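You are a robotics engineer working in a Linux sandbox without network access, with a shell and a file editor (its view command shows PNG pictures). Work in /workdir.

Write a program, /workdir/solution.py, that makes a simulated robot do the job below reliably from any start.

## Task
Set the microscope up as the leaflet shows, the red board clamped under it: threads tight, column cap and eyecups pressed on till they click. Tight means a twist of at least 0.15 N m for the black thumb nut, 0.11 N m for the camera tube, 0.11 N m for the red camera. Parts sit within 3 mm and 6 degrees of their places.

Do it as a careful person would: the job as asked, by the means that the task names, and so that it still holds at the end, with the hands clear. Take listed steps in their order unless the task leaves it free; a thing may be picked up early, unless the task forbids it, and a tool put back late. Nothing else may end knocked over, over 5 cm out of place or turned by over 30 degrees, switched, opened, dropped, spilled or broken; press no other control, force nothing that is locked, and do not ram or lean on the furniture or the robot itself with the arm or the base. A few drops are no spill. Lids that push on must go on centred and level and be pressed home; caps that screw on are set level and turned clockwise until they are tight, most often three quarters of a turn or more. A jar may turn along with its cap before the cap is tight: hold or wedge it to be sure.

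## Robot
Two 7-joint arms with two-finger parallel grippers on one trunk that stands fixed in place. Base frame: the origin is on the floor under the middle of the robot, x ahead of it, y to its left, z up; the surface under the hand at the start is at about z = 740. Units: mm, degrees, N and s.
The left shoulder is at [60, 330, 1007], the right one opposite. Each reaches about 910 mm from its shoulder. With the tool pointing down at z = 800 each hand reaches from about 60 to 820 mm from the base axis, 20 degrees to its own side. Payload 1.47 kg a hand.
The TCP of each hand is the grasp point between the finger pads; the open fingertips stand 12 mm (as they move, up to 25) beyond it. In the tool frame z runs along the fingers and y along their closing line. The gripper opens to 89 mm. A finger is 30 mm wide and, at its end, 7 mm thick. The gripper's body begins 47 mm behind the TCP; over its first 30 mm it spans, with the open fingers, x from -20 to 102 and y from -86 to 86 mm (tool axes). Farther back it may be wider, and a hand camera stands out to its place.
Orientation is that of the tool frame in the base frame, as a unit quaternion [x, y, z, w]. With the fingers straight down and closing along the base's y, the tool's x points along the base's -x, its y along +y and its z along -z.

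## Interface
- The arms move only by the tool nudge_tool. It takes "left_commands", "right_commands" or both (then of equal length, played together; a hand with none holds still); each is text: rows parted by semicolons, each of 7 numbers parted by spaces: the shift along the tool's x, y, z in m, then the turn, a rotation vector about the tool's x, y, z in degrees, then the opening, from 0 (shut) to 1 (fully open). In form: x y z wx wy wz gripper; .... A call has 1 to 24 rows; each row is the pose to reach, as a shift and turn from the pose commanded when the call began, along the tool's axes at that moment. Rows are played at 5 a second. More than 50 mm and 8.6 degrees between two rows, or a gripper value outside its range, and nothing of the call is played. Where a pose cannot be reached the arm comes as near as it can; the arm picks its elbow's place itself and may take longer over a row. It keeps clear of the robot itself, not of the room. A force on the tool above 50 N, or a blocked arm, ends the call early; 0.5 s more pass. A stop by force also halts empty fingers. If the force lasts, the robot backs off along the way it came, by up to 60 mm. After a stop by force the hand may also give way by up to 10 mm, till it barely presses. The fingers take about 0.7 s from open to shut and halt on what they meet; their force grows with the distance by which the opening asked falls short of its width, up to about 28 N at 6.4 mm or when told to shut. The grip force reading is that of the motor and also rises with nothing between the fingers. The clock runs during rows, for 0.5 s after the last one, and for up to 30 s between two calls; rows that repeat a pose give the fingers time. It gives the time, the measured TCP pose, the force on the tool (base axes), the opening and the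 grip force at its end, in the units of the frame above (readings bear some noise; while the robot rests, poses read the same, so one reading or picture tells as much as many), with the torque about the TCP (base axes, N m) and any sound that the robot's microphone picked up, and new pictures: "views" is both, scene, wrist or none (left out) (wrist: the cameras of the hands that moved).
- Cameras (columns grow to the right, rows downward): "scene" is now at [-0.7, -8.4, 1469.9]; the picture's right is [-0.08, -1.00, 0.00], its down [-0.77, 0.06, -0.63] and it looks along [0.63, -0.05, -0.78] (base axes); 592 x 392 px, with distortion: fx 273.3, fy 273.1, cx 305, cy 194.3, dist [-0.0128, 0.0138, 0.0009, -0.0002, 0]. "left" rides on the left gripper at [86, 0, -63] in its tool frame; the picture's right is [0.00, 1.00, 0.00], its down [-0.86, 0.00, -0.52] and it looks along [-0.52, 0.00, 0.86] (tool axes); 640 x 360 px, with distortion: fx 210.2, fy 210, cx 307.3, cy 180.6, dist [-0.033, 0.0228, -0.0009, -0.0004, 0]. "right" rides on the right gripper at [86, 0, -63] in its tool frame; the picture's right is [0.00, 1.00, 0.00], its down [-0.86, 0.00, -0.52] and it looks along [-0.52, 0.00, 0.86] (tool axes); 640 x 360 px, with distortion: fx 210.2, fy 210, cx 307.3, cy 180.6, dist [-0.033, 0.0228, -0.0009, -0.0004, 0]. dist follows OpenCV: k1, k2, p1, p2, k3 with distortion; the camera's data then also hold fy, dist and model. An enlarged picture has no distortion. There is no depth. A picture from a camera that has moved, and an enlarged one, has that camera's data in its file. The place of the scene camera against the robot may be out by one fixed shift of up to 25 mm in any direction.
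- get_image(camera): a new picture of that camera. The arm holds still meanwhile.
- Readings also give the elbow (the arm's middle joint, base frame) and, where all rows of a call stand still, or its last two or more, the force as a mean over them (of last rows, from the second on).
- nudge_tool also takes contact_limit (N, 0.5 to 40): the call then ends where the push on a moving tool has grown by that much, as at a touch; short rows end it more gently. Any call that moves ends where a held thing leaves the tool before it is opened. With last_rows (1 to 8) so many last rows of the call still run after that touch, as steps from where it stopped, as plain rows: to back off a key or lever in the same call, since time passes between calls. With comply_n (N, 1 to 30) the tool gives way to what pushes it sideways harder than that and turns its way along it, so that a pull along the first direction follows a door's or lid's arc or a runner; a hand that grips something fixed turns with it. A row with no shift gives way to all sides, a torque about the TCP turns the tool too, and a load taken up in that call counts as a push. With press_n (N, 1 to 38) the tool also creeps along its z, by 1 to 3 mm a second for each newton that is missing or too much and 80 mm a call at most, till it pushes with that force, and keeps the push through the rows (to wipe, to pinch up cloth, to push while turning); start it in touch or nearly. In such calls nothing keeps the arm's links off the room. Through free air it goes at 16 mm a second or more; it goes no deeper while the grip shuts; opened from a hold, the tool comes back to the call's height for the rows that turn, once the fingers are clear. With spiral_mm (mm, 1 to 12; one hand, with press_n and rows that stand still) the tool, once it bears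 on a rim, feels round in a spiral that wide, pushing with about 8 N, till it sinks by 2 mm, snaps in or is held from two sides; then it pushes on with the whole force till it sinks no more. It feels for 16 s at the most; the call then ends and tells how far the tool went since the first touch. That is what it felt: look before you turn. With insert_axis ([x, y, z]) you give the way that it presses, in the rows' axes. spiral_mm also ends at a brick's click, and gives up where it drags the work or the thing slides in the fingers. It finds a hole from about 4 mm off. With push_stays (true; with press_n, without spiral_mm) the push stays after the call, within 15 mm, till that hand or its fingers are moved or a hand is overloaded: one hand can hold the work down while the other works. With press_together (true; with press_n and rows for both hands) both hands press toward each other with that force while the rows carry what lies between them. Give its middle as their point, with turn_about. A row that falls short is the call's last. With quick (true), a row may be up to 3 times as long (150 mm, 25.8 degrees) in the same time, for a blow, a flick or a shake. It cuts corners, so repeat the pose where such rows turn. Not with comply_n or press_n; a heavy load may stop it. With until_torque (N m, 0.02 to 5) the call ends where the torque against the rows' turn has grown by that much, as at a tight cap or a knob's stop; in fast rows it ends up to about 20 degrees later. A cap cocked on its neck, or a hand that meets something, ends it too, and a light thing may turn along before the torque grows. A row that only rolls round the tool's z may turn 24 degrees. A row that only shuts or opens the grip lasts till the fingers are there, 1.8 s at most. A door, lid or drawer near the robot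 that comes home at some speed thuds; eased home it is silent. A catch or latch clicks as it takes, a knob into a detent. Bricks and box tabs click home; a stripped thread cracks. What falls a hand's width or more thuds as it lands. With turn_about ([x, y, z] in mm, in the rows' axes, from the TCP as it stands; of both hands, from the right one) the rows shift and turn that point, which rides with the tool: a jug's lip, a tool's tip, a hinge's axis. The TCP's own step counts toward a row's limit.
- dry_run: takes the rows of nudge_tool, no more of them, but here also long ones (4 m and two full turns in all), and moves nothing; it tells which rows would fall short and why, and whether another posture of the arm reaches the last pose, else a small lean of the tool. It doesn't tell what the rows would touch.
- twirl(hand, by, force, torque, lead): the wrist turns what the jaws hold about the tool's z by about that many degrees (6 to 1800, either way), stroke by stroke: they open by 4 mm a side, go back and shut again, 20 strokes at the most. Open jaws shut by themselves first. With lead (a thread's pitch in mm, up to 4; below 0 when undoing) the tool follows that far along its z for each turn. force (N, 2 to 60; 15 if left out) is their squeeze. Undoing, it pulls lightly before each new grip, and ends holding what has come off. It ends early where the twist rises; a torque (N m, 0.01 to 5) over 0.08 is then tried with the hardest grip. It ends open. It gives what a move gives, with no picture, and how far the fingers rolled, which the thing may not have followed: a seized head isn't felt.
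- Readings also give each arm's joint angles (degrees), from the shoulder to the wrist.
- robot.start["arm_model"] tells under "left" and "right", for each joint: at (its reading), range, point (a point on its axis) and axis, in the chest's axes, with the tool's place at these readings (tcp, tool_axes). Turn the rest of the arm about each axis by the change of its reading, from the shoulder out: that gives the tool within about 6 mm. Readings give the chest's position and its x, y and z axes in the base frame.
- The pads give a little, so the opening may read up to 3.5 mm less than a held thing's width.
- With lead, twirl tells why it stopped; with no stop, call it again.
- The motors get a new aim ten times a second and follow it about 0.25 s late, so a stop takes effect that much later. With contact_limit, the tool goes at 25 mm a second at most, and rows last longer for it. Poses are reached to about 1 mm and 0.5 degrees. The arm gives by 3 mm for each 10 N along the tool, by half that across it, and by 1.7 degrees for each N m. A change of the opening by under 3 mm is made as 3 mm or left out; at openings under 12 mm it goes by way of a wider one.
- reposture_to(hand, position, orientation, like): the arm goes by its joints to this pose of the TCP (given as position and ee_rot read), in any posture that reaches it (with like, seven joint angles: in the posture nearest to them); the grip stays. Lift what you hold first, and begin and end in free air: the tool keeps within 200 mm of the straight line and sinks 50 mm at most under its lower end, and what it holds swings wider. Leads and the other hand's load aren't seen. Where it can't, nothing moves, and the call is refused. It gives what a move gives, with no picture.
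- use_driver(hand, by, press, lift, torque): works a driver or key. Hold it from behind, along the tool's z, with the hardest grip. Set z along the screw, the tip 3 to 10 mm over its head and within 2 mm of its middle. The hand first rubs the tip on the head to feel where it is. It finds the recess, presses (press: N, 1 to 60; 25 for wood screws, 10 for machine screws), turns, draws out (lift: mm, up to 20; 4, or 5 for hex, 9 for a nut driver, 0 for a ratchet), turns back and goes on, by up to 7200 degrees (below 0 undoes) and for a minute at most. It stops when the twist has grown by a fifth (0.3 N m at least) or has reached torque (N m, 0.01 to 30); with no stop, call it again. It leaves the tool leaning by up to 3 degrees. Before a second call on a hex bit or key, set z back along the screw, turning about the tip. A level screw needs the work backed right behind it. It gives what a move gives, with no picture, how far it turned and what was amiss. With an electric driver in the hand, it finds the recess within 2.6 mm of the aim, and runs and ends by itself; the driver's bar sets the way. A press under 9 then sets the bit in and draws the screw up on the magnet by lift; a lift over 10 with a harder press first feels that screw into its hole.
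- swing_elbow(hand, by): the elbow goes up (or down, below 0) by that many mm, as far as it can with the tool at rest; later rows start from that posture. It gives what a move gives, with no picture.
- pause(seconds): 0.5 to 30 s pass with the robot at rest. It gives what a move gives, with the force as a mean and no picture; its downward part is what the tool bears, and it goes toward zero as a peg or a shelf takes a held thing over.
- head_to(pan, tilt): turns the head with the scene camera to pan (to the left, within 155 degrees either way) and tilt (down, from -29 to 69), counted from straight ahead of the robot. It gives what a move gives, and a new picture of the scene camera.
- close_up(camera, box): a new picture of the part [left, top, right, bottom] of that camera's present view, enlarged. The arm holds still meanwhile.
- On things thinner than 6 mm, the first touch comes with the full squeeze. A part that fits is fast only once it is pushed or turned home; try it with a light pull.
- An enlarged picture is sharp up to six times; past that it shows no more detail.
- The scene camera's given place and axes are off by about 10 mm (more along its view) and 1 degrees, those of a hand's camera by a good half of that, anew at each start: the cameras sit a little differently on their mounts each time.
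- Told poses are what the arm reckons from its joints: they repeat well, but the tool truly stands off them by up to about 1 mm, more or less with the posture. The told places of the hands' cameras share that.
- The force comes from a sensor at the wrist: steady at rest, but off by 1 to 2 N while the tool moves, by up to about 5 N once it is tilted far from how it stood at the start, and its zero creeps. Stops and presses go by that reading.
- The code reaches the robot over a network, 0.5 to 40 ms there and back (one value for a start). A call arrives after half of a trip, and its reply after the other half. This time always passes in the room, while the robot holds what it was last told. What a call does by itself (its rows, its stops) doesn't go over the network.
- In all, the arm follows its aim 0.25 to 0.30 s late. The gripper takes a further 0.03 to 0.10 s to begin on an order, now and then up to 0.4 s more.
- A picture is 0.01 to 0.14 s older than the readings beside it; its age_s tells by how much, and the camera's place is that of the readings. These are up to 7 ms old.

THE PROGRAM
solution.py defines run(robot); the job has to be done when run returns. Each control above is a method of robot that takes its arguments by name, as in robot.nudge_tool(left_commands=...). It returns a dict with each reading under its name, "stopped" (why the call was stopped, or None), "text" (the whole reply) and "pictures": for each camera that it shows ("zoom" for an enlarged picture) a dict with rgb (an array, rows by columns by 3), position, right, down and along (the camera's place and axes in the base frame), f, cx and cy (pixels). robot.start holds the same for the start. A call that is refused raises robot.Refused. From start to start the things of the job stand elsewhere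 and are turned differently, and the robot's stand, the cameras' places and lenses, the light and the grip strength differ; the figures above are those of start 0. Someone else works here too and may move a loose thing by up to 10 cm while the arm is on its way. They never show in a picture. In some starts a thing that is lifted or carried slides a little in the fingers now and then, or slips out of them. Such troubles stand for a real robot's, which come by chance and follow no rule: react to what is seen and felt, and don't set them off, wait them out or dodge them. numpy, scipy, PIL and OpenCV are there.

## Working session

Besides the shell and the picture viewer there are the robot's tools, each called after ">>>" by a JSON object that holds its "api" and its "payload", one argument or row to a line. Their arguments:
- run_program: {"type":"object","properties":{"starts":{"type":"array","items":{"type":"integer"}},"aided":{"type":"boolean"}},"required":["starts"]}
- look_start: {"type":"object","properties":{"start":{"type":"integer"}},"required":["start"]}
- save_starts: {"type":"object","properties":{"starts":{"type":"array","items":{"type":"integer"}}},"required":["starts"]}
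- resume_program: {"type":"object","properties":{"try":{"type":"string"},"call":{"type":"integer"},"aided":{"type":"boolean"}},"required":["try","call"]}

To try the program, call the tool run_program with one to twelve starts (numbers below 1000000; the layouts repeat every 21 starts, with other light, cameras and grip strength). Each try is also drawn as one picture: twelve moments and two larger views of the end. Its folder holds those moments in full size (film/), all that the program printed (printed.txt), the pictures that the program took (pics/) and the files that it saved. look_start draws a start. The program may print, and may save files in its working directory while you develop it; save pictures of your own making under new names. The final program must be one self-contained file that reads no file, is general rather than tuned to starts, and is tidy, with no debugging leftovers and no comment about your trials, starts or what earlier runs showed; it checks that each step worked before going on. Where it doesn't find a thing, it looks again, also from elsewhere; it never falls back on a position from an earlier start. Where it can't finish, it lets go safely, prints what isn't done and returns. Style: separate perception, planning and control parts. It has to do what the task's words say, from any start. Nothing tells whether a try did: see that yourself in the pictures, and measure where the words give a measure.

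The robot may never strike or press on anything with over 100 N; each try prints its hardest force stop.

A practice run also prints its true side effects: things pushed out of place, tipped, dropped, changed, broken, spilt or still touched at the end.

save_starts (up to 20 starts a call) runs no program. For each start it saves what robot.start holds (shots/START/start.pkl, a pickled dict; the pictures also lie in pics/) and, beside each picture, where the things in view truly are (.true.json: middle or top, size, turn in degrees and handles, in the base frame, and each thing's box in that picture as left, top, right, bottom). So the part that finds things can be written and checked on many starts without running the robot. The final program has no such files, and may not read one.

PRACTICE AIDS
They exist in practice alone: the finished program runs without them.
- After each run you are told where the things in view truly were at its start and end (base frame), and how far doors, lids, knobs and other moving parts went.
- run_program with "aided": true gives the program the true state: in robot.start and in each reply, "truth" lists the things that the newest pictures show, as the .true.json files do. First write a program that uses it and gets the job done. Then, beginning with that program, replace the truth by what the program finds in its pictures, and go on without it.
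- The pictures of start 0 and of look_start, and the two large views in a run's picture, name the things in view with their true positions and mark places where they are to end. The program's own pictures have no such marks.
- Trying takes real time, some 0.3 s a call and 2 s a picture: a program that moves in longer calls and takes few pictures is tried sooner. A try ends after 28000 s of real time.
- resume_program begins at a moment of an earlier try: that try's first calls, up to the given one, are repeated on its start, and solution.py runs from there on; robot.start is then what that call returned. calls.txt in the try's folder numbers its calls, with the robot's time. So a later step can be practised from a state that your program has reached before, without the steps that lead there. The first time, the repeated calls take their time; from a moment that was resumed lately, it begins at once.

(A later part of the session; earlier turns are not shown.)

>>> {"api": "run_program", "payload": {
  "starts": [57,47,46,44,50,53,54,56,59,60,61,63]
}}

```text
start 57: the program ran to its end; ended at 1939 s after 949 calls; force stops 0; side effects: none; picture: runs/031_start57/film.png
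truly, at the start (base frame, mm): blue board holder middle [667.0, -243.0, 757.0], turned -84.0 degrees; red logic board middle [535.0, -244.0, 755.0], turned -80.0 degrees; toe clamp middle [548.0, -323.0, 757.0], turned -80.0 degrees; toe clamp middle [560.0, -389.0, 757.0], turned -80.0 degrees; height sleeve middle [884.0, 8.0, 795.0], turned 139.0 degrees; focus arm middle [721.0, 386.0, 776.0], turned 40.0 degrees; zoom body middle [743.0, 166.0, 794.0], turned -174.0 degrees; binocular head middle [449.0, 240.0, 785.0], turned 153.0 degrees; eyepiece middle [855.0, 242.0, 764.0], turned -45.0 degrees; eyepiece middle [498.0, 422.0, 764.0], turned -118.0 degrees; spot lamp middle [771.0, -340.0, 787.0], turned 173.0 degrees; spot lamp middle [779.0, -259.0, 787.0], turned -51.0 degrees; black thumb nut middle [474.0, 69.0, 746.0], turned -68.0 degrees; black thumb nut middle [511.0, -559.0, 746.0], turned -20.0 degrees; column cap middle [721.0, -437.0, 748.0], turned -63.0 degrees; rubber eyecup middle [436.0, -54.0, 747.0], turned 107.0 degrees
truly, at the end (base frame, mm): blue board holder middle [601.0, -39.0, 777.0], turned -91.0 degrees; red logic board middle [602.0, -39.0, 776.0], turned -91.0 degrees; toe clamp middle [602.0, 4.0, 780.0], turned 87.0 degrees; toe clamp middle [600.0, -82.0, 780.0], turned 89.0 degrees; height sleeve middle [698.0, -40.0, 825.0], turned -1.0 degrees; focus arm middle [644.0, -39.0, 909.0], turned -91.0 degrees; zoom body middle [609.0, -39.0, 915.0], turned -91.0 degrees; binocular head middle [588.0, -38.0, 993.0], turned -92.0 degrees; eyepiece middle [547.0, -68.0, 1033.0], turned 161.0 degrees; eyepiece middle [549.0, -6.0, 1033.0], turned -51.0 degrees; spot lamp middle [602.0, 44.0, 807.0], turned -91.0 degrees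; spot lamp middle [601.0, -122.0, 807.0], turned 89.0 degrees; black thumb nut middle [602.0, 5.0, 791.0], turned -154.0 degrees; black thumb nut middle [600.0, -83.0, 791.0], turned 75.0 degrees; column cap middle [698.0, -40.0, 953.0], turned 0.0 degrees; rubber eyecup middle [534.0, -68.0, 1055.0], turned -54.0 degrees
369 right nut: turned with 0.24 N m
404 left nut: turned with 0.29 N m
813 tube: turned with 0.19 N m
883 camera: turned with 0.18 N m
935 The microscope is set up.
949 calls 949 placed 19 real 3317s

start 47: the program ran to its end; ended at 1799 s after 940 calls; force stops 0; side effects: none; picture: runs/031_start47/film.png
truly, at the start (base frame, mm): blue board holder middle [725.0, -346.0, 757.0], turned 0.0 degrees; red logic board middle [552.0, -145.0, 755.0], turned -90.0 degrees; toe clamp middle [552.0, -225.0, 757.0], turned -90.0 degrees; toe clamp middle [552.0, -292.0, 757.0], turned -90.0 degrees; height sleeve middle [892.0, 304.0, 795.0], turned -135.0 degrees; focus arm middle [825.0, 484.0, 776.0], turned -122.0 degrees; zoom body middle [708.0, 327.0, 794.0], turned 105.0 degrees; binocular head middle [538.0, 270.0, 791.0], turned -18.0 degrees; eyepiece middle [411.0, 343.0, 764.0], turned 30.0 degrees; eyepiece middle [448.0, 455.0, 764.0], turned -108.0 degrees; spot lamp middle [664.0, -179.0, 787.0], turned 174.0 degrees; spot lamp middle [726.0, -268.0, 787.0], turned 81.0 degrees; black thumb nut middle [442.0, -358.0, 750.0], turned 27.0 degrees; black thumb nut middle [844.0, -24.0, 746.0], turned -34.0 degrees; column cap middle [416.0, -309.0, 748.0], turned 176.0 degrees; rubber eyecup middle [438.0, -19.0, 747.0], turned 168.0 degrees
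truly, at the end (base frame, mm): blue board holder middle [602.0, 60.0, 777.0], turned 90.0 degrees; red logic board middle [602.0, 60.0, 776.0], turned -90.0 degrees; toe clamp middle [602.0, 104.0, 780.0], turned -91.0 degrees; toe clamp middle [602.0, 17.0, 780.0], turned 89.0 degrees; height sleeve middle [699.0, 60.0, 825.0], turned -180.0 degrees; focus arm middle [645.0, 60.0, 909.0], turned -90.0 degrees; zoom body middle [609.0, 61.0, 915.0], turned -91.0 degrees; binocular head middle [588.0, 61.0, 993.0], turned -92.0 degrees; eyepiece middle [547.0, 32.0, 1033.0], turned 35.0 degrees; eyepiece middle [550.0, 94.0, 1033.0], turned 37.0 degrees; spot lamp middle [602.0, 144.0, 807.0], turned -90.0 degrees; spot lamp middle [602.0, -24.0, 807.0], turned 90.0 degrees; black thumb nut middle [602.0, 104.0, 791.0], turned -116.0 degrees; black thumb nut middle [602.0, 16.0, 791.0], turned 46.0 degrees; column cap middle [699.0, 60.0, 953.0], turned 0.0 degrees; rubber eyecup middle [537.0, 95.0, 1055.0], turned 13.0 degrees
414 right nut: turned with 0.20 N m
458 left nut: turned with 0.18 N m
810 tube: turned with 0.17 N m
879 camera: turned with 0.18 N m
926 The microscope is set up.
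940 calls 940 placed 19 real 3275s

start 46: the program ran to its end; ended at 2082 s after 1092 calls; force stops 0; side effects: ms eyepiece0 on the floor; picture: runs/031_start46/film.png
truly, at the start (base frame, mm): blue board holder middle [829.0, -121.0, 757.0], turned 76.0 degrees; red logic board middle [552.0, -345.0, 755.0], turned -90.0 degrees; toe clamp middle [552.0, -425.0, 757.0], turned -90.0 degrees; toe clamp middle [552.0, -492.0, 757.0], turned -90.0 degrees; height sleeve middle [839.0, 51.0, 795.0], turned 84.0 degrees; focus arm middle [679.0, 296.0, 776.0], turned -70.0 degrees; zoom body middle [658.0, 96.0, 794.0], turned 144.0 degrees; binocular head middle [470.0, 234.0, 785.0], turned 5.0 degrees; eyepiece middle [530.0, 367.0, 764.0], turned -53.0 degrees; eyepiece middle [494.0, -143.0, 764.0], turned 101.0 degrees; spot lamp middle [630.0, -304.0, 787.0], turned -46.0 degrees; spot lamp middle [676.0, -464.0, 787.0], turned 81.0 degrees; black thumb nut middle [450.0, -648.0, 746.0], turned -46.0 degrees; black thumb nut middle [743.0, -295.0, 746.0], turned -150.0 degrees; column cap middle [744.0, -534.0, 748.0], turned 57.0 degrees; rubber eyecup middle [490.0, -513.0, 753.0], turned -69.0 degrees
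truly, at the end (base frame, mm): blue board holder middle [602.0, -140.0, 777.0], turned 90.0 degrees; red logic board middle [603.0, -140.0, 776.0], turned -91.0 degrees; toe clamp middle [602.0, -97.0, 780.0], turned -91.0 degrees; toe clamp middle [601.0, -183.0, 780.0], turned -90.0 degrees; height sleeve middle [699.0, -140.0, 825.0], turned 0.0 degrees; focus arm middle [645.0, -140.0, 909.0], turned -90.0 degrees; zoom body middle [610.0, -140.0, 915.0], turned -91.0 degrees; binocular head middle [588.0, -139.0, 993.0], turned -91.0 degrees; eyepiece middle [1039.0, 958.0, 15.0], turned -47.0 degrees; eyepiece middle [550.0, -108.0, 1034.0], turned -43.0 degrees; spot lamp middle [472.0, -50.0, 787.0], turned 0.0 degrees; spot lamp middle [678.0, -462.0, 787.0], turned 76.0 degrees; black thumb nut middle [602.0, -184.0, 791.0], turned 116.0 degrees; black thumb nut middle [602.0, -96.0, 791.0], turned 137.0 degrees; column cap middle [699.0, -140.0, 953.0], turned 90.0 degrees; rubber eyecup middle [490.0, -513.0, 753.0], turned -69.0 degrees
450 right nut: turned with 0.24 N m
493 left nut: turned with 0.18 N m
563 tube: it slipped out of the fingers
642 cap: it is not where it was
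735 zoom: it has slid too far in the fingers
839 left eyepiece: it does not go in
892 right eyepiece: it is not found, or no hand can take it
920 right eyepiece: it is not found, or no hand can take it
950 right eyepiece: it is not found, or no hand can take it
978 right eyepiece: it is not found, or no hand can take it
1006 right eyepiece: it is not found, or no hand can take it
1036 right eyepiece: it is not found, or no hand can take it
1064 right eyepiece: it is not found, or no hand can take it
1092 right eyepiece: it is not found, or no hand can take it
1092 Stopped: it is not found, or no hand can take it.
1092 Not done: right eyepiece; left eyecup; right eyecup; tube; camera; left lamp; right lamp
1092 calls 1092 placed 12 real 2975s

start 44: the program ran to its end; ended at 2038 s after 1065 calls; force stops 0; side effects: none; picture: runs/031_start44/film.png
truly, at the start (base frame, mm): blue board holder middle [674.0, -278.0, 757.0], turned -94.0 degrees; red logic board middle [551.0, -235.0, 755.0], turned -86.0 degrees; toe clamp middle [556.0, -315.0, 757.0], turned -86.0 degrees; toe clamp middle [561.0, -382.0, 757.0], turned -86.0 degrees; height sleeve middle [778.0, 52.0, 795.0], turned -73.0 degrees; focus arm middle [805.0, 246.0, 778.0], turned -13.0 degrees; zoom body middle [565.0, 347.0, 794.0], turned 59.0 degrees; binocular head middle [461.0, 166.0, 791.0], turned 91.0 degrees; eyepiece middle [719.0, 421.0, 764.0], turned -67.0 degrees; eyepiece middle [486.0, 84.0, 764.0], turned -172.0 degrees; spot lamp middle [661.0, -416.0, 787.0], turned 69.0 degrees; spot lamp middle [833.0, -246.0, 787.0], turned -89.0 degrees; black thumb nut middle [508.0, -527.0, 746.0], turned 90.0 degrees; black thumb nut middle [477.0, -5.0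, 746.0], turned -38.0 degrees; column cap middle [438.0, -294.0, 752.0], turned 0.0 degrees; rubber eyecup middle [452.0, -124.0, 747.0], turned -32.0 degrees
truly, at the end (base frame, mm): blue board holder middle [603.0, -39.0, 777.0], turned -91.0 degrees; red logic board middle [603.0, -39.0, 776.0], turned -90.0 degrees; toe clamp middle [603.0, 5.0, 780.0], turned 88.0 degrees; toe clamp middle [602.0, -82.0, 780.0], turned -90.0 degrees; height sleeve middle [700.0, -39.0, 825.0], turned 0.0 degrees; focus arm middle [646.0, -39.0, 909.0], turned -90.0 degrees; zoom body middle [610.0, -39.0, 915.0], turned -91.0 degrees; binocular head middle [589.0, -38.0, 993.0], turned -91.0 degrees; eyepiece middle [550.0, -7.0, 1033.0], turned 59.0 degrees; eyepiece middle [548.0, -68.0, 1033.0], turned -78.0 degrees; spot lamp middle [602.0, -122.0, 807.0], turned 90.0 degrees; spot lamp middle [603.0, 45.0, 807.0], turned -90.0 degrees; black thumb nut middle [602.0, -83.0, 791.0], turned -99.0 degrees; black thumb nut middle [603.0, 5.0, 791.0], turned 20.0 degrees; column cap middle [700.0, -40.0, 953.0], turned 180.0 degrees; rubber eyecup middle [538.0, -6.0, 1055.0], turned -69.0 degrees
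403 right nut: turned with 0.19 N m
437 left nut: turned with 0.23 N m
567 zoom: it does not go in
610 zoom: the fingers met something
685 head: it does not go in
934 tube: turned with 0.18 N m
1002 camera: turned with 0.17 N m
1051 The microscope is set up.
1065 calls 1065 placed 19 real 3501s

start 50: the program ran to its end; ended at 1779 s after 916 calls; force stops 0; side effects: none; picture: runs/031_start50/film.png
truly, at the start (base frame, mm): blue board holder middle [682.0, -283.0, 757.0], turned 106.0 degrees; red logic board middle [563.0, -238.0, 755.0], turned -93.0 degrees; toe clamp middle [559.0, -318.0, 757.0], turned -93.0 degrees; toe clamp middle [556.0, -385.0, 757.0], turned -93.0 degrees; height sleeve middle [646.0, 176.0, 795.0], turned -30.0 degrees; focus arm middle [552.0, 363.0, 776.0], turned 85.0 degrees; zoom body middle [879.0, 27.0, 794.0], turned -51.0 degrees; binocular head middle [819.0, 166.0, 785.0], turned 118.0 degrees; eyepiece middle [492.0, 57.0, 764.0], turned -37.0 degrees; eyepiece middle [447.0, 279.0, 764.0], turned 157.0 degrees; spot lamp middle [783.0, -326.0, 787.0], turned 37.0 degrees; spot lamp middle [793.0, -232.0, 787.0], turned 18.0 degrees; black thumb nut middle [498.0, 0.0, 746.0], turned 97.0 degrees; black thumb nut middle [489.0, -402.0, 752.0], turned -105.0 degrees; column cap middle [766.0, -430.0, 748.0], turned 0.0 degrees; rubber eyecup middle [434.0, -140.0, 747.0], turned -4.0 degrees
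truly, at the end (base frame, mm): blue board holder middle [602.0, -40.0, 777.0], turned 90.0 degrees; red logic board middle [602.0, -40.0, 776.0], turned -91.0 degrees; toe clamp middle [602.0, 3.0, 780.0], turned -91.0 degrees; toe clamp middle [602.0, -85.0, 780.0], turned 89.0 degrees; height sleeve middle [699.0, -40.0, 825.0], turned -90.0 degrees; focus arm middle [645.0, -40.0, 909.0], turned -90.0 degrees; zoom body middle [609.0, -40.0, 915.0], turned -90.0 degrees; binocular head middle [588.0, -40.0, 993.0], turned -91.0 degrees; eyepiece middle [548.0, -70.0, 1033.0], turned 152.0 degrees; eyepiece middle [549.0, -8.0, 1033.0], turned -104.0 degrees; spot lamp middle [602.0, -123.0, 807.0], turned 90.0 degrees; spot lamp middle [602.0, 44.0, 807.0], turned -90.0 degrees; black thumb nut middle [602.0, 4.0, 791.0], turned 61.0 degrees; black thumb nut middle [602.0, -84.0, 791.0], turned -16.0 degrees; column cap middle [699.0, -40.0, 953.0], turned 0.0 degrees; rubber eyecup middle [536.0, -8.0, 1055.0], turned 35.0 degrees
373 right nut: turned with 0.23 N m
425 left nut: turned with 0.24 N m
787 tube: turned with 0.17 N m
856 camera: turned with 0.19 N m
902 The microscope is set up.
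916 calls 916 placed 19 real 3075s

start 53: the program ran to its end; ended at 1361 s after 619 calls; force stops 0; side effects: none; picture: runs/031_start53/film.png
truly, at the start (base frame, mm): blue board holder middle [763.0, -206.0, 757.0], turned -103.0 degrees; red logic board middle [552.0, -145.0, 755.0], turned -90.0 degrees; toe clamp middle [552.0, -225.0, 757.0], turned -90.0 degrees; toe clamp middle [552.0, -292.0, 757.0], turned -90.0 degrees; height sleeve middle [890.0, 215.0, 795.0], turned 94.0 degrees; focus arm middle [782.0, 400.0, 775.0], turned -135.0 degrees; zoom body middle [496.0, 443.0, 794.0], turned 165.0 degrees; binocular head middle [524.0, 320.0, 791.0], turned 171.0 degrees; eyepiece middle [503.0, 181.0, 764.0], turned -21.0 degrees; eyepiece middle [461.0, 102.0, 764.0], turned -6.0 degrees; spot lamp middle [603.0, -433.0, 787.0], turned 157.0 degrees; spot lamp middle [838.0, 34.0, 787.0], turned -178.0 degrees; black thumb nut middle [433.0, -237.0, 746.0], turned -130.0 degrees; black thumb nut middle [437.0, -21.0, 746.0], turned -96.0 degrees; column cap middle [482.0, -167.0, 754.0], turned -2.0 degrees; rubber eyecup middle [645.0, -256.0, 747.0], turned 18.0 degrees
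truly, at the end (base frame, mm): blue board holder middle [602.0, 72.0, 781.0], turned -83.0 degrees; red logic board middle [603.0, 70.0, 780.0], turned -83.0 degrees; toe clamp middle [551.0, -224.0, 757.0], turned -87.0 degrees; toe clamp middle [552.0, -292.0, 757.0], turned -90.0 degrees; height sleeve middle [890.0, 215.0, 795.0], turned 94.0 degrees; focus arm middle [782.0, 400.0, 775.0], turned -135.0 degrees; zoom body middle [496.0, 443.0, 794.0], turned 165.0 degrees; binocular head middle [524.0, 320.0, 791.0], turned 171.0 degrees; eyepiece middle [503.0, 181.0, 764.0], turned -21.0 degrees; eyepiece middle [461.0, 102.0, 764.0], turned -6.0 degrees; spot lamp middle [603.0, -433.0, 787.0], turned 157.0 degrees; spot lamp middle [838.0, 34.0, 787.0], turned -178.0 degrees; black thumb nut middle [433.0, -237.0, 746.0], turned -130.0 degrees; black thumb nut middle [437.0, -21.0, 746.0], turned -96.0 degrees; column cap middle [482.0, -167.0, 754.0], turned -2.0 degrees; rubber eyecup middle [645.0, -256.0, 747.0], turned 18.0 degrees
111 left clamp: it does not go in
184 left clamp: it does not go in
245 left clamp: it does not go in
317 left clamp: it does not go in
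390 left clamp: it does not go in
464 left clamp: it does not go in
534 left clamp: it does not go in
610 left clamp: it does not go in
619 Stopped: it does not go in.
619 Not done: left clamp; right clamp; left nut; right nut; sleeve; arm; cap; zoom; head; left eyepiece; right eyepiece; left eyecup; right eyecup; tube; camera; left lamp; right lamp
619 calls 619 placed 2 real 1978s

start 54: the program ran to its end; ended at 1894 s after 941 calls; force stops 0; side effects: none; picture: runs/031_start54/film.png
truly, at the start (base frame, mm): blue board holder middle [662.0, -189.0, 757.0], turned -76.0 degrees; red logic board middle [555.0, -181.0, 755.0], turned -87.0 degrees; toe clamp middle [559.0, -261.0, 757.0], turned -87.0 degrees; toe clamp middle [562.0, -328.0, 757.0], turned -87.0 degrees; height sleeve middle [846.0, 168.0, 795.0], turned -171.0 degrees; focus arm middle [713.0, 530.0, 779.0], turned -152.0 degrees; zoom body middle [829.0, 62.0, 794.0], turned 169.0 degrees; binocular head middle [685.0, 306.0, 785.0], turned -19.0 degrees; eyepiece middle [513.0, 427.0, 764.0], turned 126.0 degrees; eyepiece middle [486.0, 73.0, 764.0], turned -67.0 degrees; spot lamp middle [795.0, -173.0, 787.0], turned 119.0 degrees; spot lamp middle [662.0, -468.0, 787.0], turned -159.0 degrees; black thumb nut middle [744.0, -217.0, 746.0], turned -90.0 degrees; black thumb nut middle [456.0, 137.0, 746.0], turned -18.0 degrees; column cap middle [489.0, -428.0, 753.0], turned -66.0 degrees; rubber eyecup middle [450.0, -43.0, 747.0], turned 91.0 degrees
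truly, at the end (base frame, mm): blue board holder middle [602.0, 61.0, 777.0], turned -90.0 degrees; red logic board middle [602.0, 61.0, 776.0], turned -90.0 degrees; toe clamp middle [602.0, 104.0, 780.0], turned -92.0 degrees; toe clamp middle [602.0, 17.0, 780.0], turned 88.0 degrees; height sleeve middle [699.0, 60.0, 825.0], turned -180.0 degrees; focus arm middle [645.0, 60.0, 909.0], turned -90.0 degrees; zoom body middle [609.0, 60.0, 915.0], turned -90.0 degrees; binocular head middle [587.0, 60.0, 993.0], turned -91.0 degrees; eyepiece middle [548.0, 92.0, 1033.0], turned -104.0 degrees; eyepiece middle [547.0, 30.0, 1033.0], turned -18.0 degrees; spot lamp middle [602.0, 144.0, 807.0], turned -90.0 degrees; spot lamp middle [602.0, -23.0, 807.0], turned 90.0 degrees; black thumb nut middle [602.0, 17.0, 791.0], turned -121.0 degrees; black thumb nut middle [602.0, 105.0, 791.0], turned -154.0 degrees; column cap middle [699.0, 60.0, 953.0], turned 90.0 degrees; rubber eyecup middle [535.0, 92.0, 1055.0], turned -153.0 degrees
390 right nut: turned with 0.23 N m
420 left nut: turned with 0.23 N m
810 tube: turned with 0.18 N m
879 camera: turned with 0.17 N m
927 The microscope is set up.
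941 calls 941 placed 19 real 3177s

start 56: the program ran to its end; ended at 1880 s after 944 calls; force stops 0; side effects: none; picture: runs/031_start56/film.png
truly, at the start (base frame, mm): blue board holder middle [652.0, -165.0, 757.0], turned -90.0 degrees; red logic board middle [568.0, -163.0, 755.0], turned -94.0 degrees; toe clamp middle [563.0, -243.0, 757.0], turned -94.0 degrees; toe clamp middle [558.0, -310.0, 757.0], turned -94.0 degrees; height sleeve middle [836.0, 111.0, 795.0], turned -14.0 degrees; focus arm middle [710.0, 370.0, 770.0], turned 129.0 degrees; zoom body middle [857.0, 256.0, 794.0], turned 126.0 degrees; binocular head middle [446.0, 109.0, 785.0], turned -9.0 degrees; eyepiece middle [469.0, 454.0, 764.0], turned 46.0 degrees; eyepiece middle [641.0, 253.0, 764.0], turned -152.0 degrees; spot lamp middle [806.0, -91.0, 787.0], turned -124.0 degrees; spot lamp middle [734.0, -229.0, 787.0], turned 94.0 degrees; black thumb nut middle [492.0, -28.0, 746.0], turned -95.0 degrees; black thumb nut middle [784.0, -278.0, 746.0], turned 13.0 degrees; column cap middle [745.0, -131.0, 748.0], turned -27.0 degrees; rubber eyecup middle [461.0, -278.0, 753.0], turned 52.0 degrees
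truly, at the end (base frame, mm): blue board holder middle [602.0, 60.0, 777.0], turned -90.0 degrees; red logic board middle [602.0, 61.0, 776.0], turned -90.0 degrees; toe clamp middle [602.0, 103.0, 780.0], turned -89.0 degrees; toe clamp middle [601.0, 17.0, 780.0], turned 92.0 degrees; height sleeve middle [699.0, 61.0, 825.0], turned 0.0 degrees; focus arm middle [645.0, 61.0, 909.0], turned -90.0 degrees; zoom body middle [609.0, 61.0, 915.0], turned -91.0 degrees; binocular head middle [588.0, 61.0, 993.0], turned -92.0 degrees; eyepiece middle [550.0, 94.0, 1033.0], turned 129.0 degrees; eyepiece middle [547.0, 32.0, 1033.0], turned -165.0 degrees; spot lamp middle [602.0, 144.0, 807.0], turned -90.0 degrees; spot lamp middle [602.0, -23.0, 807.0], turned 90.0 degrees; black thumb nut middle [602.0, 104.0, 791.0], turned -44.0 degrees; black thumb nut middle [602.0, 16.0, 791.0], turned 114.0 degrees; column cap middle [699.0, 60.0, 953.0], turned 0.0 degrees; rubber eyecup middle [537.0, 94.0, 1055.0], turned 80.0 degrees
371 right nut: turned with 0.24 N m
415 left nut: turned with 0.25 N m
809 tube: turned with 0.18 N m
879 camera: turned with 0.19 N m
930 The microscope is set up.
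944 calls 944 placed 19 real 3333s

start 59: the program ran to its end; ended at 1737 s after 927 calls; force stops 0; side effects: none; picture: runs/031_start59/film.png
truly, at the start (base frame, mm): blue board holder middle [683.0, -212.0, 757.0], turned -41.0 degrees; red logic board middle [552.0, -145.0, 755.0], turned -90.0 degrees; toe clamp middle [552.0, -225.0, 757.0], turned -90.0 degrees; toe clamp middle [552.0, -292.0, 757.0], turned -90.0 degrees; height sleeve middle [839.0, 275.0, 795.0], turned -102.0 degrees; focus arm middle [762.0, 496.0, 770.0], turned 133.0 degrees; zoom body middle [668.0, 247.0, 794.0], turned -108.0 degrees; binocular head middle [452.0, 407.0, 785.0], turned 6.0 degrees; eyepiece middle [775.0, 320.0, 764.0], turned 175.0 degrees; eyepiece middle [596.0, 531.0, 764.0], turned -83.0 degrees; spot lamp middle [792.0, 12.0, 787.0], turned -148.0 degrees; spot lamp middle [799.0, -238.0, 787.0], turned -48.0 degrees; black thumb nut middle [500.0, 75.0, 746.0], turned 95.0 degrees; black thumb nut middle [596.0, -110.0, 747.0], turned -74.0 degrees; column cap middle [794.0, -375.0, 748.0], turned -62.0 degrees; rubber eyecup middle [462.0, -191.0, 753.0], turned 77.0 degrees
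truly, at the end (base frame, mm): blue board holder middle [602.0, 61.0, 777.0], turned 90.0 degrees; red logic board middle [602.0, 61.0, 776.0], turned -90.0 degrees; toe clamp middle [602.0, 105.0, 780.0], turned 90.0 degrees; toe clamp middle [601.0, 17.0, 780.0], turned 90.0 degrees; height sleeve middle [699.0, 61.0, 825.0], turned -90.0 degrees; focus arm middle [645.0, 60.0, 909.0], turned -90.0 degrees; zoom body middle [609.0, 60.0, 915.0], turned -90.0 degrees; binocular head middle [588.0, 60.0, 993.0], turned -91.0 degrees; eyepiece middle [547.0, 30.0, 1033.0], turned 20.0 degrees; eyepiece middle [549.0, 92.0, 1033.0], turned 64.0 degrees; spot lamp middle [602.0, 144.0, 807.0], turned -90.0 degrees; spot lamp middle [602.0, -24.0, 807.0], turned 89.0 degrees; black thumb nut middle [602.0, 105.0, 791.0], turned -61.0 degrees; black thumb nut middle [602.0, 17.0, 791.0], turned -119.0 degrees; column cap middle [699.0, 60.0, 953.0], turned 0.0 degrees; rubber eyecup middle [536.0, 92.0, 1055.0], turned 81.0 degrees
404 right nut: turned with 0.24 N m
447 left nut: turned with 0.19 N m
797 tube: turned with 0.17 N m
867 camera: turned with 0.19 N m
913 The microscope is set up.
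927 calls 927 placed 19 real 3208s

start 60: the program ran to its end; ended at 2005 s after 1046 calls; force stops 0; side effects: none; picture: runs/031_start60/film.png
truly, at the start (base frame, mm): blue board holder middle [656.0, -198.0, 757.0], turned -87.0 degrees; red logic board middle [551.0, -161.0, 755.0], turned -96.0 degrees; toe clamp middle [542.0, -241.0, 757.0], turned -96.0 degrees; toe clamp middle [534.0, -307.0, 757.0], turned -96.0 degrees; height sleeve middle [919.0, 167.0, 795.0], turned -149.0 degrees; focus arm middle [703.0, 452.0, 780.0], turned -90.0 degrees; zoom body middle [706.0, 337.0, 794.0], turned 15.0 degrees; binocular head middle [548.0, 322.0, 791.0], turned 11.0 degrees; eyepiece middle [487.0, 47.0, 764.0], turned 74.0 degrees; eyepiece middle [482.0, 435.0, 764.0], turned -100.0 degrees; spot lamp middle [808.0, -21.0, 787.0], turned -115.0 degrees; spot lamp middle [819.0, -301.0, 787.0], turned 24.0 degrees; black thumb nut middle [492.0, 123.0, 746.0], turned 79.0 degrees; black thumb nut middle [733.0, -167.0, 746.0], turned -179.0 degrees; column cap middle [474.0, -486.0, 748.0], turned 55.0 degrees; rubber eyecup middle [460.0, -166.0, 753.0], turned -121.0 degrees
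truly, at the end (base frame, mm): blue board holder middle [602.0, 60.0, 777.0], turned -90.0 degrees; red logic board middle [602.0, 59.0, 776.0], turned -90.0 degrees; toe clamp middle [602.0, 103.0, 780.0], turned 90.0 degrees; toe clamp middle [601.0, 16.0, 780.0], turned 90.0 degrees; height sleeve middle [699.0, 60.0, 825.0], turned 90.0 degrees; focus arm middle [645.0, 60.0, 909.0], turned -90.0 degrees; zoom body middle [609.0, 60.0, 915.0], turned -91.0 degrees; binocular head middle [588.0, 61.0, 993.0], turned -92.0 degrees; eyepiece middle [547.0, 31.0, 1033.0], turned -165.0 degrees; eyepiece middle [550.0, 93.0, 1033.0], turned 47.0 degrees; spot lamp middle [602.0, 144.0, 807.0], turned -90.0 degrees; spot lamp middle [602.0, -23.0, 807.0], turned 90.0 degrees; black thumb nut middle [602.0, 104.0, 791.0], turned 112.0 degrees; black thumb nut middle [602.0, 16.0, 791.0], turned 150.0 degrees; column cap middle [699.0, 60.0, 953.0], turned 180.0 degrees; rubber eyecup middle [535.0, 32.0, 1055.0], turned 119.0 degrees
373 right nut: turned with 0.23 N m
407 left nut: turned with 0.23 N m
500 arm: it slipped out of the fingers
819 tube: turned with 0.18 N m
830 camera: the fingers did not get hold of it
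930 camera: turned with 0.18 N m
977 right lamp: it has slid too far in the fingers
1032 The microscope is set up.
1046 calls 1046 placed 19 real 3554s

start 61: the program ran to its end; ended at 1869 s after 954 calls; force stops 0; side effects: none; picture: runs/031_start61/film.png
truly, at the start (base frame, mm): blue board holder middle [699.0, -293.0, 757.0], turned -180.0 degrees; red logic board middle [547.0, -284.0, 755.0], turned -91.0 degrees; toe clamp middle [546.0, -364.0, 757.0], turned -91.0 degrees; toe clamp middle [545.0, -431.0, 757.0], turned -91.0 degrees; height sleeve middle [450.0, 287.0, 795.0], turned -61.0 degrees; focus arm middle [798.0, 322.0, 771.0], turned 51.0 degrees; zoom body middle [703.0, 180.0, 794.0], turned -63.0 degrees; binocular head middle [449.0, 49.0, 785.0], turned -88.0 degrees; eyepiece middle [606.0, 454.0, 764.0], turned 10.0 degrees; eyepiece middle [513.0, 366.0, 764.0], turned 147.0 degrees; spot lamp middle [815.0, -140.0, 787.0], turned 36.0 degrees; spot lamp middle [764.0, -367.0, 787.0], turned 140.0 degrees; black thumb nut middle [416.0, -100.0, 746.0], turned 3.0 degrees; black thumb nut middle [589.0, -391.0, 749.0], turned 163.0 degrees; column cap middle [693.0, -423.0, 748.0], turned 67.0 degrees; rubber eyecup middle [488.0, -92.0, 747.0], turned 48.0 degrees
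truly, at the end (base frame, mm): blue board holder middle [602.0, -39.0, 777.0], turned -90.0 degrees; red logic board middle [602.0, -39.0, 776.0], turned -90.0 degrees; toe clamp middle [601.0, 4.0, 780.0], turned -92.0 degrees; toe clamp middle [602.0, -82.0, 780.0], turned -91.0 degrees; height sleeve middle [699.0, -39.0, 825.0], turned 90.0 degrees; focus arm middle [645.0, -39.0, 909.0], turned -90.0 degrees; zoom body middle [608.0, -39.0, 915.0], turned -90.0 degrees; binocular head middle [587.0, -39.0, 993.0], turned -91.0 degrees; eyepiece middle [548.0, -7.0, 1033.0], turned -50.0 degrees; eyepiece middle [547.0, -69.0, 1033.0], turned 162.0 degrees; spot lamp middle [601.0, 45.0, 807.0], turned -89.0 degrees; spot lamp middle [602.0, -123.0, 807.0], turned 90.0 degrees; black thumb nut middle [602.0, 5.0, 791.0], turned -115.0 degrees; black thumb nut middle [602.0, -83.0, 791.0], turned -91.0 degrees; column cap middle [699.0, -38.0, 953.0], turned 90.0 degrees; rubber eyecup middle [535.0, -7.0, 1055.0], turned -127.0 degrees
82 left clamp: the fingers did not get hold of it
423 right nut: turned with 0.23 N m
470 left nut: turned with 0.18 N m
815 tube: turned with 0.18 N m
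890 camera: turned with 0.18 N m
940 The microscope is set up.
954 calls 954 placed 19 real 3270s

start 63: the program ran to its end; ended at 2152 s after 1042 calls; force stops 0; side effects: none; picture: runs/031_start63/film.png
truly, at the start (base frame, mm): blue board holder middle [656.0, -306.0, 757.0], turned -91.0 degrees; red logic board middle [552.0, -295.0, 755.0], turned -90.0 degrees; toe clamp middle [552.0, -375.0, 757.0], turned -90.0 degrees; toe clamp middle [552.0, -442.0, 757.0], turned -90.0 degrees; height sleeve middle [465.0, 262.0, 795.0], turned 3.0 degrees; focus arm middle [771.0, 369.0, 774.0], turned 81.0 degrees; zoom body middle [820.0, 143.0, 794.0], turned -128.0 degrees; binocular head middle [458.0, 147.0, 785.0], turned 8.0 degrees; eyepiece middle [463.0, 372.0, 764.0], turned 115.0 degrees; eyepiece middle [453.0, -24.0, 764.0], turned 3.0 degrees; spot lamp middle [700.0, -414.0, 787.0], turned -12.0 degrees; spot lamp middle [781.0, -247.0, 787.0], turned -15.0 degrees; black thumb nut middle [814.0, -65.0, 746.0], turned -76.0 degrees; black thumb nut middle [498.0, -590.0, 746.0], turned 148.0 degrees; column cap middle [426.0, -233.0, 748.0], turned -29.0 degrees; rubber eyecup middle [578.0, -616.0, 747.0], turned 32.0 degrees
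truly, at the end (base frame, mm): blue board holder middle [602.0, -90.0, 777.0], turned -90.0 degrees; red logic board middle [602.0, -89.0, 776.0], turned -90.0 degrees; toe clamp middle [602.0, -46.0, 780.0], turned -90.0 degrees; toe clamp middle [601.0, -133.0, 780.0], turned -90.0 degrees; height sleeve middle [699.0, -90.0, 825.0], turned -90.0 degrees; focus arm middle [645.0, -90.0, 909.0], turned -90.0 degrees; zoom body middle [609.0, -90.0, 915.0], turned -91.0 degrees; binocular head middle [588.0, -90.0, 993.0], turned -91.0 degrees; eyepiece middle [549.0, -58.0, 1033.0], turned 126.0 degrees; eyepiece middle [548.0, -120.0, 1033.0], turned 16.0 degrees; spot lamp middle [603.0, -174.0, 807.0], turned 90.0 degrees; spot lamp middle [602.0, -6.0, 807.0], turned -90.0 degrees; black thumb nut middle [602.0, -134.0, 791.0], turned 31.0 degrees; black thumb nut middle [602.0, -46.0, 791.0], turned -80.0 degrees; column cap middle [699.0, -90.0, 953.0], turned -180.0 degrees; rubber eyecup middle [535.0, -119.0, 1055.0], turned 92.0 degrees
397 right nut: turned with 0.19 N m
445 left nut: turned with 0.18 N m
608 head: it is not where it was
688 right eyepiece: the fingers did not get hold of it
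911 tube: turned with 0.19 N m
982 camera: turned with 0.17 N m
1028 The microscope is set up.
1042 calls 1042 placed 19 real 3631s
```

```bash
cd /workdir; cat dev/lg.sh dev/lc.sh; sed -n 1,110p runs/031_start53/log.txt | cut -c1-230
```

```text
#!/bin/bash
# lg.sh RUN [from-pattern] [to-pattern]
f=$( (ls -d /workdir/runs/$1 2>/dev/null || ls -d /workdir/runs/$1*) | head -1)/log.txt
sed -n "/${2:-== }/,/${3:-ZZZZ}/p" $f | grep -v '^ *File\|^    \|^Traceback' | cut -c1-${W:-300}
#!/bin/bash
# condensed log: drops free moves
W=${W:-230} ./lg.sh "$1" "$2" "$3" | grep -v "repos\|mounts\|survey [0-9]" | awk '/^  #/ && !/[{|]/ && !/ [lr]1 / {next} {print}' | sed "s/stops so far: [0-9]*, the hardest at [0-9]* N//; s/{'contact_limit': \([0-9]*\)}/c\1/; s/stopped in row \([0-9]*\) ([a-z]* hand):/row\1/; s/ nudge//; s/ shot / s/" | cut -c1-${W:-230}
  #1 t2 nudge l9 p(299.8 480.1 1060.1) F(0.1 0.0 0.1) T(0.01 0.00 0.00) w88.8 g0  
  #2 t6 repos l1 p(299.9 480.0 1059.8) F(0.2 -0.1 0.1) T(0.02 0.03 0.00) w88.8 g0  
  #3 t9 nudge r9 p(300.0 -480.5 1060.0) F(-0.3 0.5 0.4) T(-0.07 -0.04 0.00) w88.8 g0  
  #4 t13 repos r1 p(300.0 -480.3 1060.4) F(-0.3 -0.1 -0.1) T(0.02 -0.05 -0.01) w88.8 g0  
  #5 t16 nudge l9 p(516.1 509.9 1049.2) F(0.0 0.0 -0.1) T(-0.01 -0.02 0.01) w88.8 g0  
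  #9 t18 nudge l6 p(515.8 299.9 1049.8) F(0.2 0.1 0.2) T(-0.02 0.02 -0.01) w88.8 g0  
  #11 t19 nudge l6 p(516.5 90.8 1050.3) F(0.1 0.6 0.0) T(-0.07 -0.01 0.01) w88.8 g0  
  #13 t21 nudge l5 p(684.5 90.0 1050.8) F(0.0 0.7 0.6) T(-0.10 0.01 -0.03) w88.8 g0  
  #15 t23 nudge l6 p(685.0 300.1 1049.9) F(0.2 0.9 0.5) T(-0.10 0.02 -0.04) w88.8 g0  
  #17 t25 nudge l6 p(685.3 509.3 1049.9) F(-0.1 1.1 0.3) T(-0.15 -0.02 -0.03) w88.8 g0  
  #19 t28 nudge l11 p(299.9 479.5 1059.4) F(0.0 -0.3 0.0) T(0.05 0.00 -0.01) w88.8 g0  
  #20 t28 repos l1 p(299.9 480.1 1059.8) F(0.1 0.0 0.1) T(0.00 0.02 -0.01) w88.8 g0  
  #21 t31 nudge r9 p(515.9 -559.5 1050.1) F(-0.6 -0.1 0.9) T(0.00 -0.10 -0.01) w88.8 g0  
  #25 t33 nudge r6 p(515.7 -339.6 1049.5) F(-0.1 -0.4 0.2) T(0.05 -0.04 -0.01) w88.8 g0  
  #27 t35 nudge r6 p(517.0 -120.3 1051.0) F(0.0 -0.8 0.5) T(0.11 -0.02 -0.01) w88.8 g0  
  #29 t36 nudge r5 p(685.1 -120.2 1050.0) F(-0.3 -0.7 0.1) T(0.09 -0.05 0.01) w88.8 g0  
  #31 t38 nudge r6 p(684.6 -339.7 1049.8) F(0.0 -0.5 0.1) T(0.05 0.02 0.01) w88.8 g0  
  #33 t40 nudge r6 p(684.6 -559.7 1049.3) F(-0.2 -0.1 -0.1) T(-0.01 -0.02 -0.02) w88.8 g0  
  #35 t43 nudge r11 p(299.7 -479.9 1060.1) F(-0.1 0.1 -0.3) T(-0.01 -0.02 0.00) w88.8 g0  
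  #36 t44 repos r1 p(300.1 -480.0 1060.2) F(-0.2 0.1 -0.2) T(-0.01 -0.02 -0.01) w88.8 g0  
 survey 281s True 24 leaflet(938 -237 870) t0; tray(517 -240 747) t0; rest(726 449 749) t0; nest(548 294 752) t0; board(552 -145 755) t0; sleeve(891 214 795) t0; holder(763 -206 758) t0; cap(482 -167 754) t0; tube(480 46 754) t90;
 mounts ['(0.78 5.17 -10.59 0.57 0.50 0.41)', '(-0.54 -4.65 3.42 -0.48 -0.20 0.26)']
== holder  call 36  real 353s
 plan 4.7s holder right w52 g21/1.6 (763,-205,740 l22 r105 o66)>(601,59,758 l22 r118 o59)
  #37 t78 nudge r14 p(752.5 -259.1 899.5) F(-0.1 -0.4 0.5) T(0.00 -0.02 -0.02) w88.8 g0  
 refit holder True (762.7 -204.9 757.5) tilt 0.0 d (-0.6 1.0 -0.0) a0.2 q(0.87 0.68) shot 12
  #39 t80 nudge r3 p(757.4 -228.1 829.7) F(0.0 -0.1 0.2) T(-0.01 -0.01 -0.02) w66.0 g0  
 refit holder True (762.7 -204.6 757.5) tilt 0.0 d (-0.0 0.3 -0.0) a0.0 q(0.82 0.56) shot 13
  #41 t81 nudge r1 p(759.8 -217.2 801.4) F(-0.3 -0.1 0.8) T(-0.03 -0.03 -0.02) w66.0 g0  
  #42 t84 nudge r12 p(762.8 -204.5 770.0) F(-0.2 -0.2 0.5) T(0.00 -0.04 -0.02) w66.0 g0 {'contact_limit': 6} 
  #43 t86 nudge r1 p(762.9 -204.5 770.0) F(0.4 0.3 0.5) T(0.01 -0.06 -0.03) w52.1 g28  
  #44 t88 nudge r8 p(762.5 -204.1 809.9) F(0.2 -0.2 -2.0) T(-0.02 0.02 0.00) w52.1 g28 {'contact_limit': 18} 
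  #45 t92 nudge r14 p(601.7 60.2 817.4) F(-0.5 0.3 -2.6) T(-0.04 -0.07 -0.03) w52.1 g28  
 held True (-7.0 -0.2 6.5 0.1 -1.2 0.0) q(0.40 0.61) shot 14
 stand True base (601.0 61.3 739.6 -0.0 -0.0 0.3) q(0.78) shot 16
  #48 t93 nudge r3 p(601.0 65.2 808.5) F(-0.3 -0.2 -2.0) T(-0.01 -0.07 -0.03) w52.1 g28 {'contact_limit': 8} 
  #49 t96 nudge r12 p(601.2 65.5 799.5) F(0.0 -0.1 -1.4) T(-0.02 0.00 -0.01) w52.1 g28 {'contact_limit': 5} stopped in row 11 (right hand): TOUCH
 lower left 1.2
 insert True (0.0 0.2 1.2)
  #50 t97 nudge r1 p(601.2 65.6 799.5) F(-0.4 0.0 0.5) T(-0.05 -0.08 -0.03) w58.4 g0  
  #51 t99 nudge r5 p(600.7 42.2 854.7) F(-0.2 0.1 0.2) T(-0.04 -0.04 -0.03) w58.4 g0  
 stand True base (600.5 61.3 739.4 0.0 -0.0 0.3) q(0.71) shot 18
 placed holder (0.2 0.7 1.1 1.0 0.1 0.0) q(0.53) shot 19
 check felt (0.1 0.3 1.2 0.2 -0.1 0.1) seen (0.4 1.0 1.1 1.2 -0.0 0.1) at (600.9 62.0 778.0)
  #54 t103 nudge r16 p(299.8 -479.5 1062.0) F(-0.1 -0.1 0.3) T(0.02 -0.03 0.00) w58.4 g0  
  #55 t104 repos r1 p(299.9 -480.1 1059.8) F(0.1 -0.5 0.0) T(0.06 0.01 -0.01) w58.4 g0  
== board  call 55  real 406s
 plan 3.5s board right w34 g0/0.0 (551,-145,753 l0 r110 o48)>(600,61,776 l1 r125 o41)
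  #56 t108 nudge r12 p(550.8 -143.3 916.7) F(0.0 -0.1 0.7) T(0.01 -0.02 -0.01) w88.4 g0  
 refit board True (551.8 -144.2 755.0) tilt 0.0 d (-0.0 0.9 0.0) a0.2 q(0.89 0.89) shot 20
  #58 t109 nudge r3 p(552.1 -144.4 840.2) F(-0.1 -0.1 0.4) T(0.03 -0.02 0.01) w48.5 g0  
 refit board True (551.2 -144.3 755.0) tilt 0.0 d (-0.6 -0.1 0.0) a0.0 q(0.73 0.92) shot 21
  #60 t110 nudge r1 p(551.2 -144.5 810.0) F(-0.4 -0.3 0.5) T(0.04 -0.06 -0.01) w48.5 g0  
  #61 t113 nudge r12 p(551.6 -144.7 775.4) F(-0.2 -0.2 0.2) T(0.02 -0.03 0.01) w48.5 g0 {'contact_limit': 6} 
  #62 t115 nudge r1 p(551.6 -144.6 775.4) F(-0.1 -0.2 0.3) T(0.02 -0.03 0.01) w34.0 g28  
  #63 t117 nudge r9 p(551.9 -143.9 816.0) F(0.1 0.0 0.2) T(-0.01 0.00 -0.01) w34.0 g28 {'contact_limit': 18} 
  #64 t120 nudge r9 p(600.3 60.7 825.4) F(-0.3 0.0 0.0) T(-0.01 -0.05 0.00) w34.0 g27  
 held True (0.2 -0.1 -0.3 0.1 -0.1 0.0) q(0.89) shot 22
 stand True base (601.1 61.0 739.7 0.0 -0.0 0.1) q(0.62) shot 24
 placed holder (-0.2 0.1 0.2 0.2 0.1 0.2) q(0.41) shot 25
  #67 t122 nudge r4 p(601.4 60.3 806.5) F(-0.1 -0.2 0.3) T(0.01 -0.03 0.00) w34.0 g28 {'contact_limit': 8} 
  #68 t124 nudge r8 p(601.8 60.8 801.4) F(-0.4 -0.4 1.4) T(0.02 -0.07 -0.01) w34.0 g27 {'contact_limit': 5} stopped in row 7 (right hand): TOUCH
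 lower left 2.2
 insert True (0.4 0.2 2.2)
  #69 t125 nudge r3 p(601.1 60.9 802.3) F(0.1 -0.2 0.2) T(0.03 0.01 -0.01) w34.0 g28  
  #70 t126 nudge r1 p(601.1 60.9 802.4) F(0.2 -0.3 0.4) T(0.03 0.02 0.00) w40.9 g0  
  #71 t127 nudge r5 p(600.5 59.3 862.9) F(0.0 -0.1 0.4) T(0.00 0.01 -0.01) w40.9 g0  
 stand True base (601.4 61.2 739.5 0.0 -0.0 0.1) q(0.62) shot 27
 placed holder (-0.2 1.1 0.3 1.1 -0.0 0.1) q(0.57) shot 28
 placed board (0.3 -1.8 2.9 -2.8 -0.4 -0.0) q(0.79) shot 29
 check felt (-0.4 0.4 6.3 -0.1 0.2 -0.2) seen (-0.1 -1.5 2.9 -2.9 -0.1 -0.2) at (601.3 61.3 779.0)
  #74 t132 nudge r17 p(301.1 -481.5 1057.7) F(-0.3 -0.4 0.3) T(0.03 -0.04 -0.01) w40.9 g0  
  #75 t133 repos r1 p(299.8 -480.4 1060.0) F(-0.1 -0.1 0.5) T(0.00 -0.02 -0.01) w40.9 g0  
== left clamp  call 75  real 445s
 plan 0.3s clamp right w34 g7/0.6 (551,-225,753 l4 r191 o48)>(600,106,781 l8 r39 o41)
  #76 t138 nudge r18 p(557.2 -227.9 917.7) F(0.0 0.3 0.0) T(-0.04 0.00 0.01) w88.8 g0  
 refit clamp True (551.5 -224.7 757.0) tilt 0.0 d (-0.0 0.6 -0.7) a3.2 q(0.89 0.93 0.93) shot 30
  #78 t139 nudge r3 p(554.8 -224.8 843.8) F(0.3 0.1 0.3) T(-0.02 0.03 0.01) w48.8 g0  
 refit clamp True (551.9 -224.5 757.0) tilt 0.0 d (0.4 0.2 -0.0) a0.1 q(0.88 0.85) shot 31
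  #80 t140 nudge r1 p(551.5 -224.8 815.3) F(-0.4 -0.5 0.3) T(0.05 -0.07 0.00) w48.8 g0  
  #81 t143 nudge r12 p(546.7 -224.6 779.6) F(0.2 0.4 0.4) T(-0.05 0.01 0.01) w48.8 g0 {'contact_limit': 6} 
  #82 t144 nudge r1 p(546.8 -224.6 779.7) F(0.1 0.3 0.4) T(-0.04 0.01 0.00) w34.0 g28  
  #83 t147 nudge r9 p(547.3 -224.2 820.3) F(0.4 0.1 0.2) T(-0.02 0.03 -0.02) w34.0 g27 {'contact_limit': 18} 
  #84 t152 nudge r24 p(568.1 -28.8 885.3) F(0.7 0.0 0.0) T(-0.02 0.10 0.00) w34.0 g28  
  #85 t155 nudge r9 p(606.7 103.8 848.7) F(0.0 -0.3 -0.1) T(0.04 0.00 0.00) w34.0 g28  
 held True (0.1 0.0 0.3 -0.1 -1.0 0.1) q(0.89) shot 32
 stand True base (601.3 60.1 739.4 -0.0 0.2 0.2) q(0.44) shot 34
 placed holder (0.7 0.0 0.3 0.1 0.4 0.3) q(0.43) shot 35
  #88 t157 nudge r4 p(607.1 103.7 829.6) F(0.1 0.4 0.2) T(-0.06 0.00 -0.01) w34.0 g28 {'contact_limit': 8} 
  #89 t159 nudge r20 p(607.3 103.5 825.4) F(0.0 0.1 0.8) T(-0.04 0.02 -0.01) w34.0 g27 {'contact_limit': 5} stopped in row 7 (right hand): TOUCH
 lower left 16.4
  #90 t159 nudge r1 p(607.3 103.6 825.4) F(0.2 0.2 0.5) T(-0.05 0.04 -0.02) w34.0 g28  
  #91 t176 nudge r3 p(607.3 104.4 824.8) F(-3.0 -1.3 10.0) T(0.05 0.20 0.04) w34.0 g27 {'press_n': 10, 'spiral_mm': 4} the right tool went since the first touch: [-0.4, 0.4, -0.5]
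  #92 t178 nudge r3 p(607.2 103.6 825.0) F(0.5 1.1 5.5) T(0.05 0.07 -0.03) w34.0 g28  
  #93 t179 nudge r3 p(606.9 102.9 825.0) F(0.9 1.2 3.2) T(0.03 0.03 -0.03) w34.0 g28  
 insert False (-0.0 -1.2 16.0)
  #94 t180 nudge r4 p(606.8 100.6 845.8) F(0.1 0.3 -0.3) T(-0.06 0.00 -0.01) w34.0 g28  
 held True (-0.1 -0.0 -0.1 -0.1 -0.2 0.1) q(0.88) shot 36
 stand True base (601.3 60.1 739.1 -0.0 -0.0 0.2) q(0.40) shot 38
 placed holder (-0.6 -1.1 0.0 -0.2 -0.2 1.1) q(0.34) shot 39
  #97 t182 nudge r4 p(605.5 103.3 829.4) F(0.5 0.1 0.0) T(-0.03 0.06 0.00) w34.0 g28 {'contact_limit': 8} 
  #98 t184 nudge r20 p(605.5 102.3 825.2) F(0.1 0.1 0.7) T(-0.03 0.01 -0.01) w34.0 g27 {'contact_limit': 5} stopped in row 7 (right hand): TOUCH
 lower left 16.7
  #99 t185 nudge r1 p(605.5 102.4 825.2) F(0.0 -0.1 0.6) T(-0.03 0.02 -0.01) w34.0 g28  
  #100 t199 nudge r3 p(611.3 90.0 808.7) F(0.4 0.8 1.0) T(-0.08 0.02 -0.04) w34.0 g28 {'press_n': 10, 'spiral_mm': 4} the right tool went since the first touch: [5.2, -12.8, -16.4] | stopped in row 3 (right hand): it sank and bear
 insert False (6.2 -13.4 0.2)
  #101 t201 nudge r5 p(611.9 88.0 848.6) F(0.3 0.0 0.0) T(-0.01 0.05 -0.01) w34.0 g28  
 held True (-0.3 -0.1 -0.1 -0.1 0.1 0.1) q(0.78) shot 40
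 stand True base (601.5 60.0 739.0 -0.1 -0.0 0.1) q(0.42) shot 42
 placed holder (-0.7 0.7 0.2 0.7 -0.1 -1.0) q(0.32) shot 43
```

```bash
cd /workdir/dev; cat shm.py; python3 shm.py 031_start53:14,14r,15,15r,19,19r,29,29r c4
```

```text
"""shm.py RUN:shot[r] ... [gN] [cN]: overlays from several runs"""
from sh import *
g=1.5; ims=[]; C=3
for a in sys.argv[1:]:
    if a[0]=='g': g=float(a[1:]); continue
    if a[0]=='c': C=int(a[1:]); continue
    r,k=a.split(':'); R=rec(r)
    for k in k.split(','):
        s=R['shots'][int(k.rstrip('r'))]; v=view_of_shot(r,R,s); T=[Thing(KINDS[n],f) for n,f in s['things']]; O=[Thing(KINDS[n],f) for n,f in s['others']]
        im=overlay(v,[] if k[-1]=='r' else T,others=O,gain=g); im=cv2.resize(im,(560,315),interpolation=cv2.INTER_AREA); cv2.putText(im,'%s %s %s'%(r,k,s['tag']),(4,14),0,.5,(255,255,0),1); ims.append(im)
mont(ims,min(len(ims),C))
```

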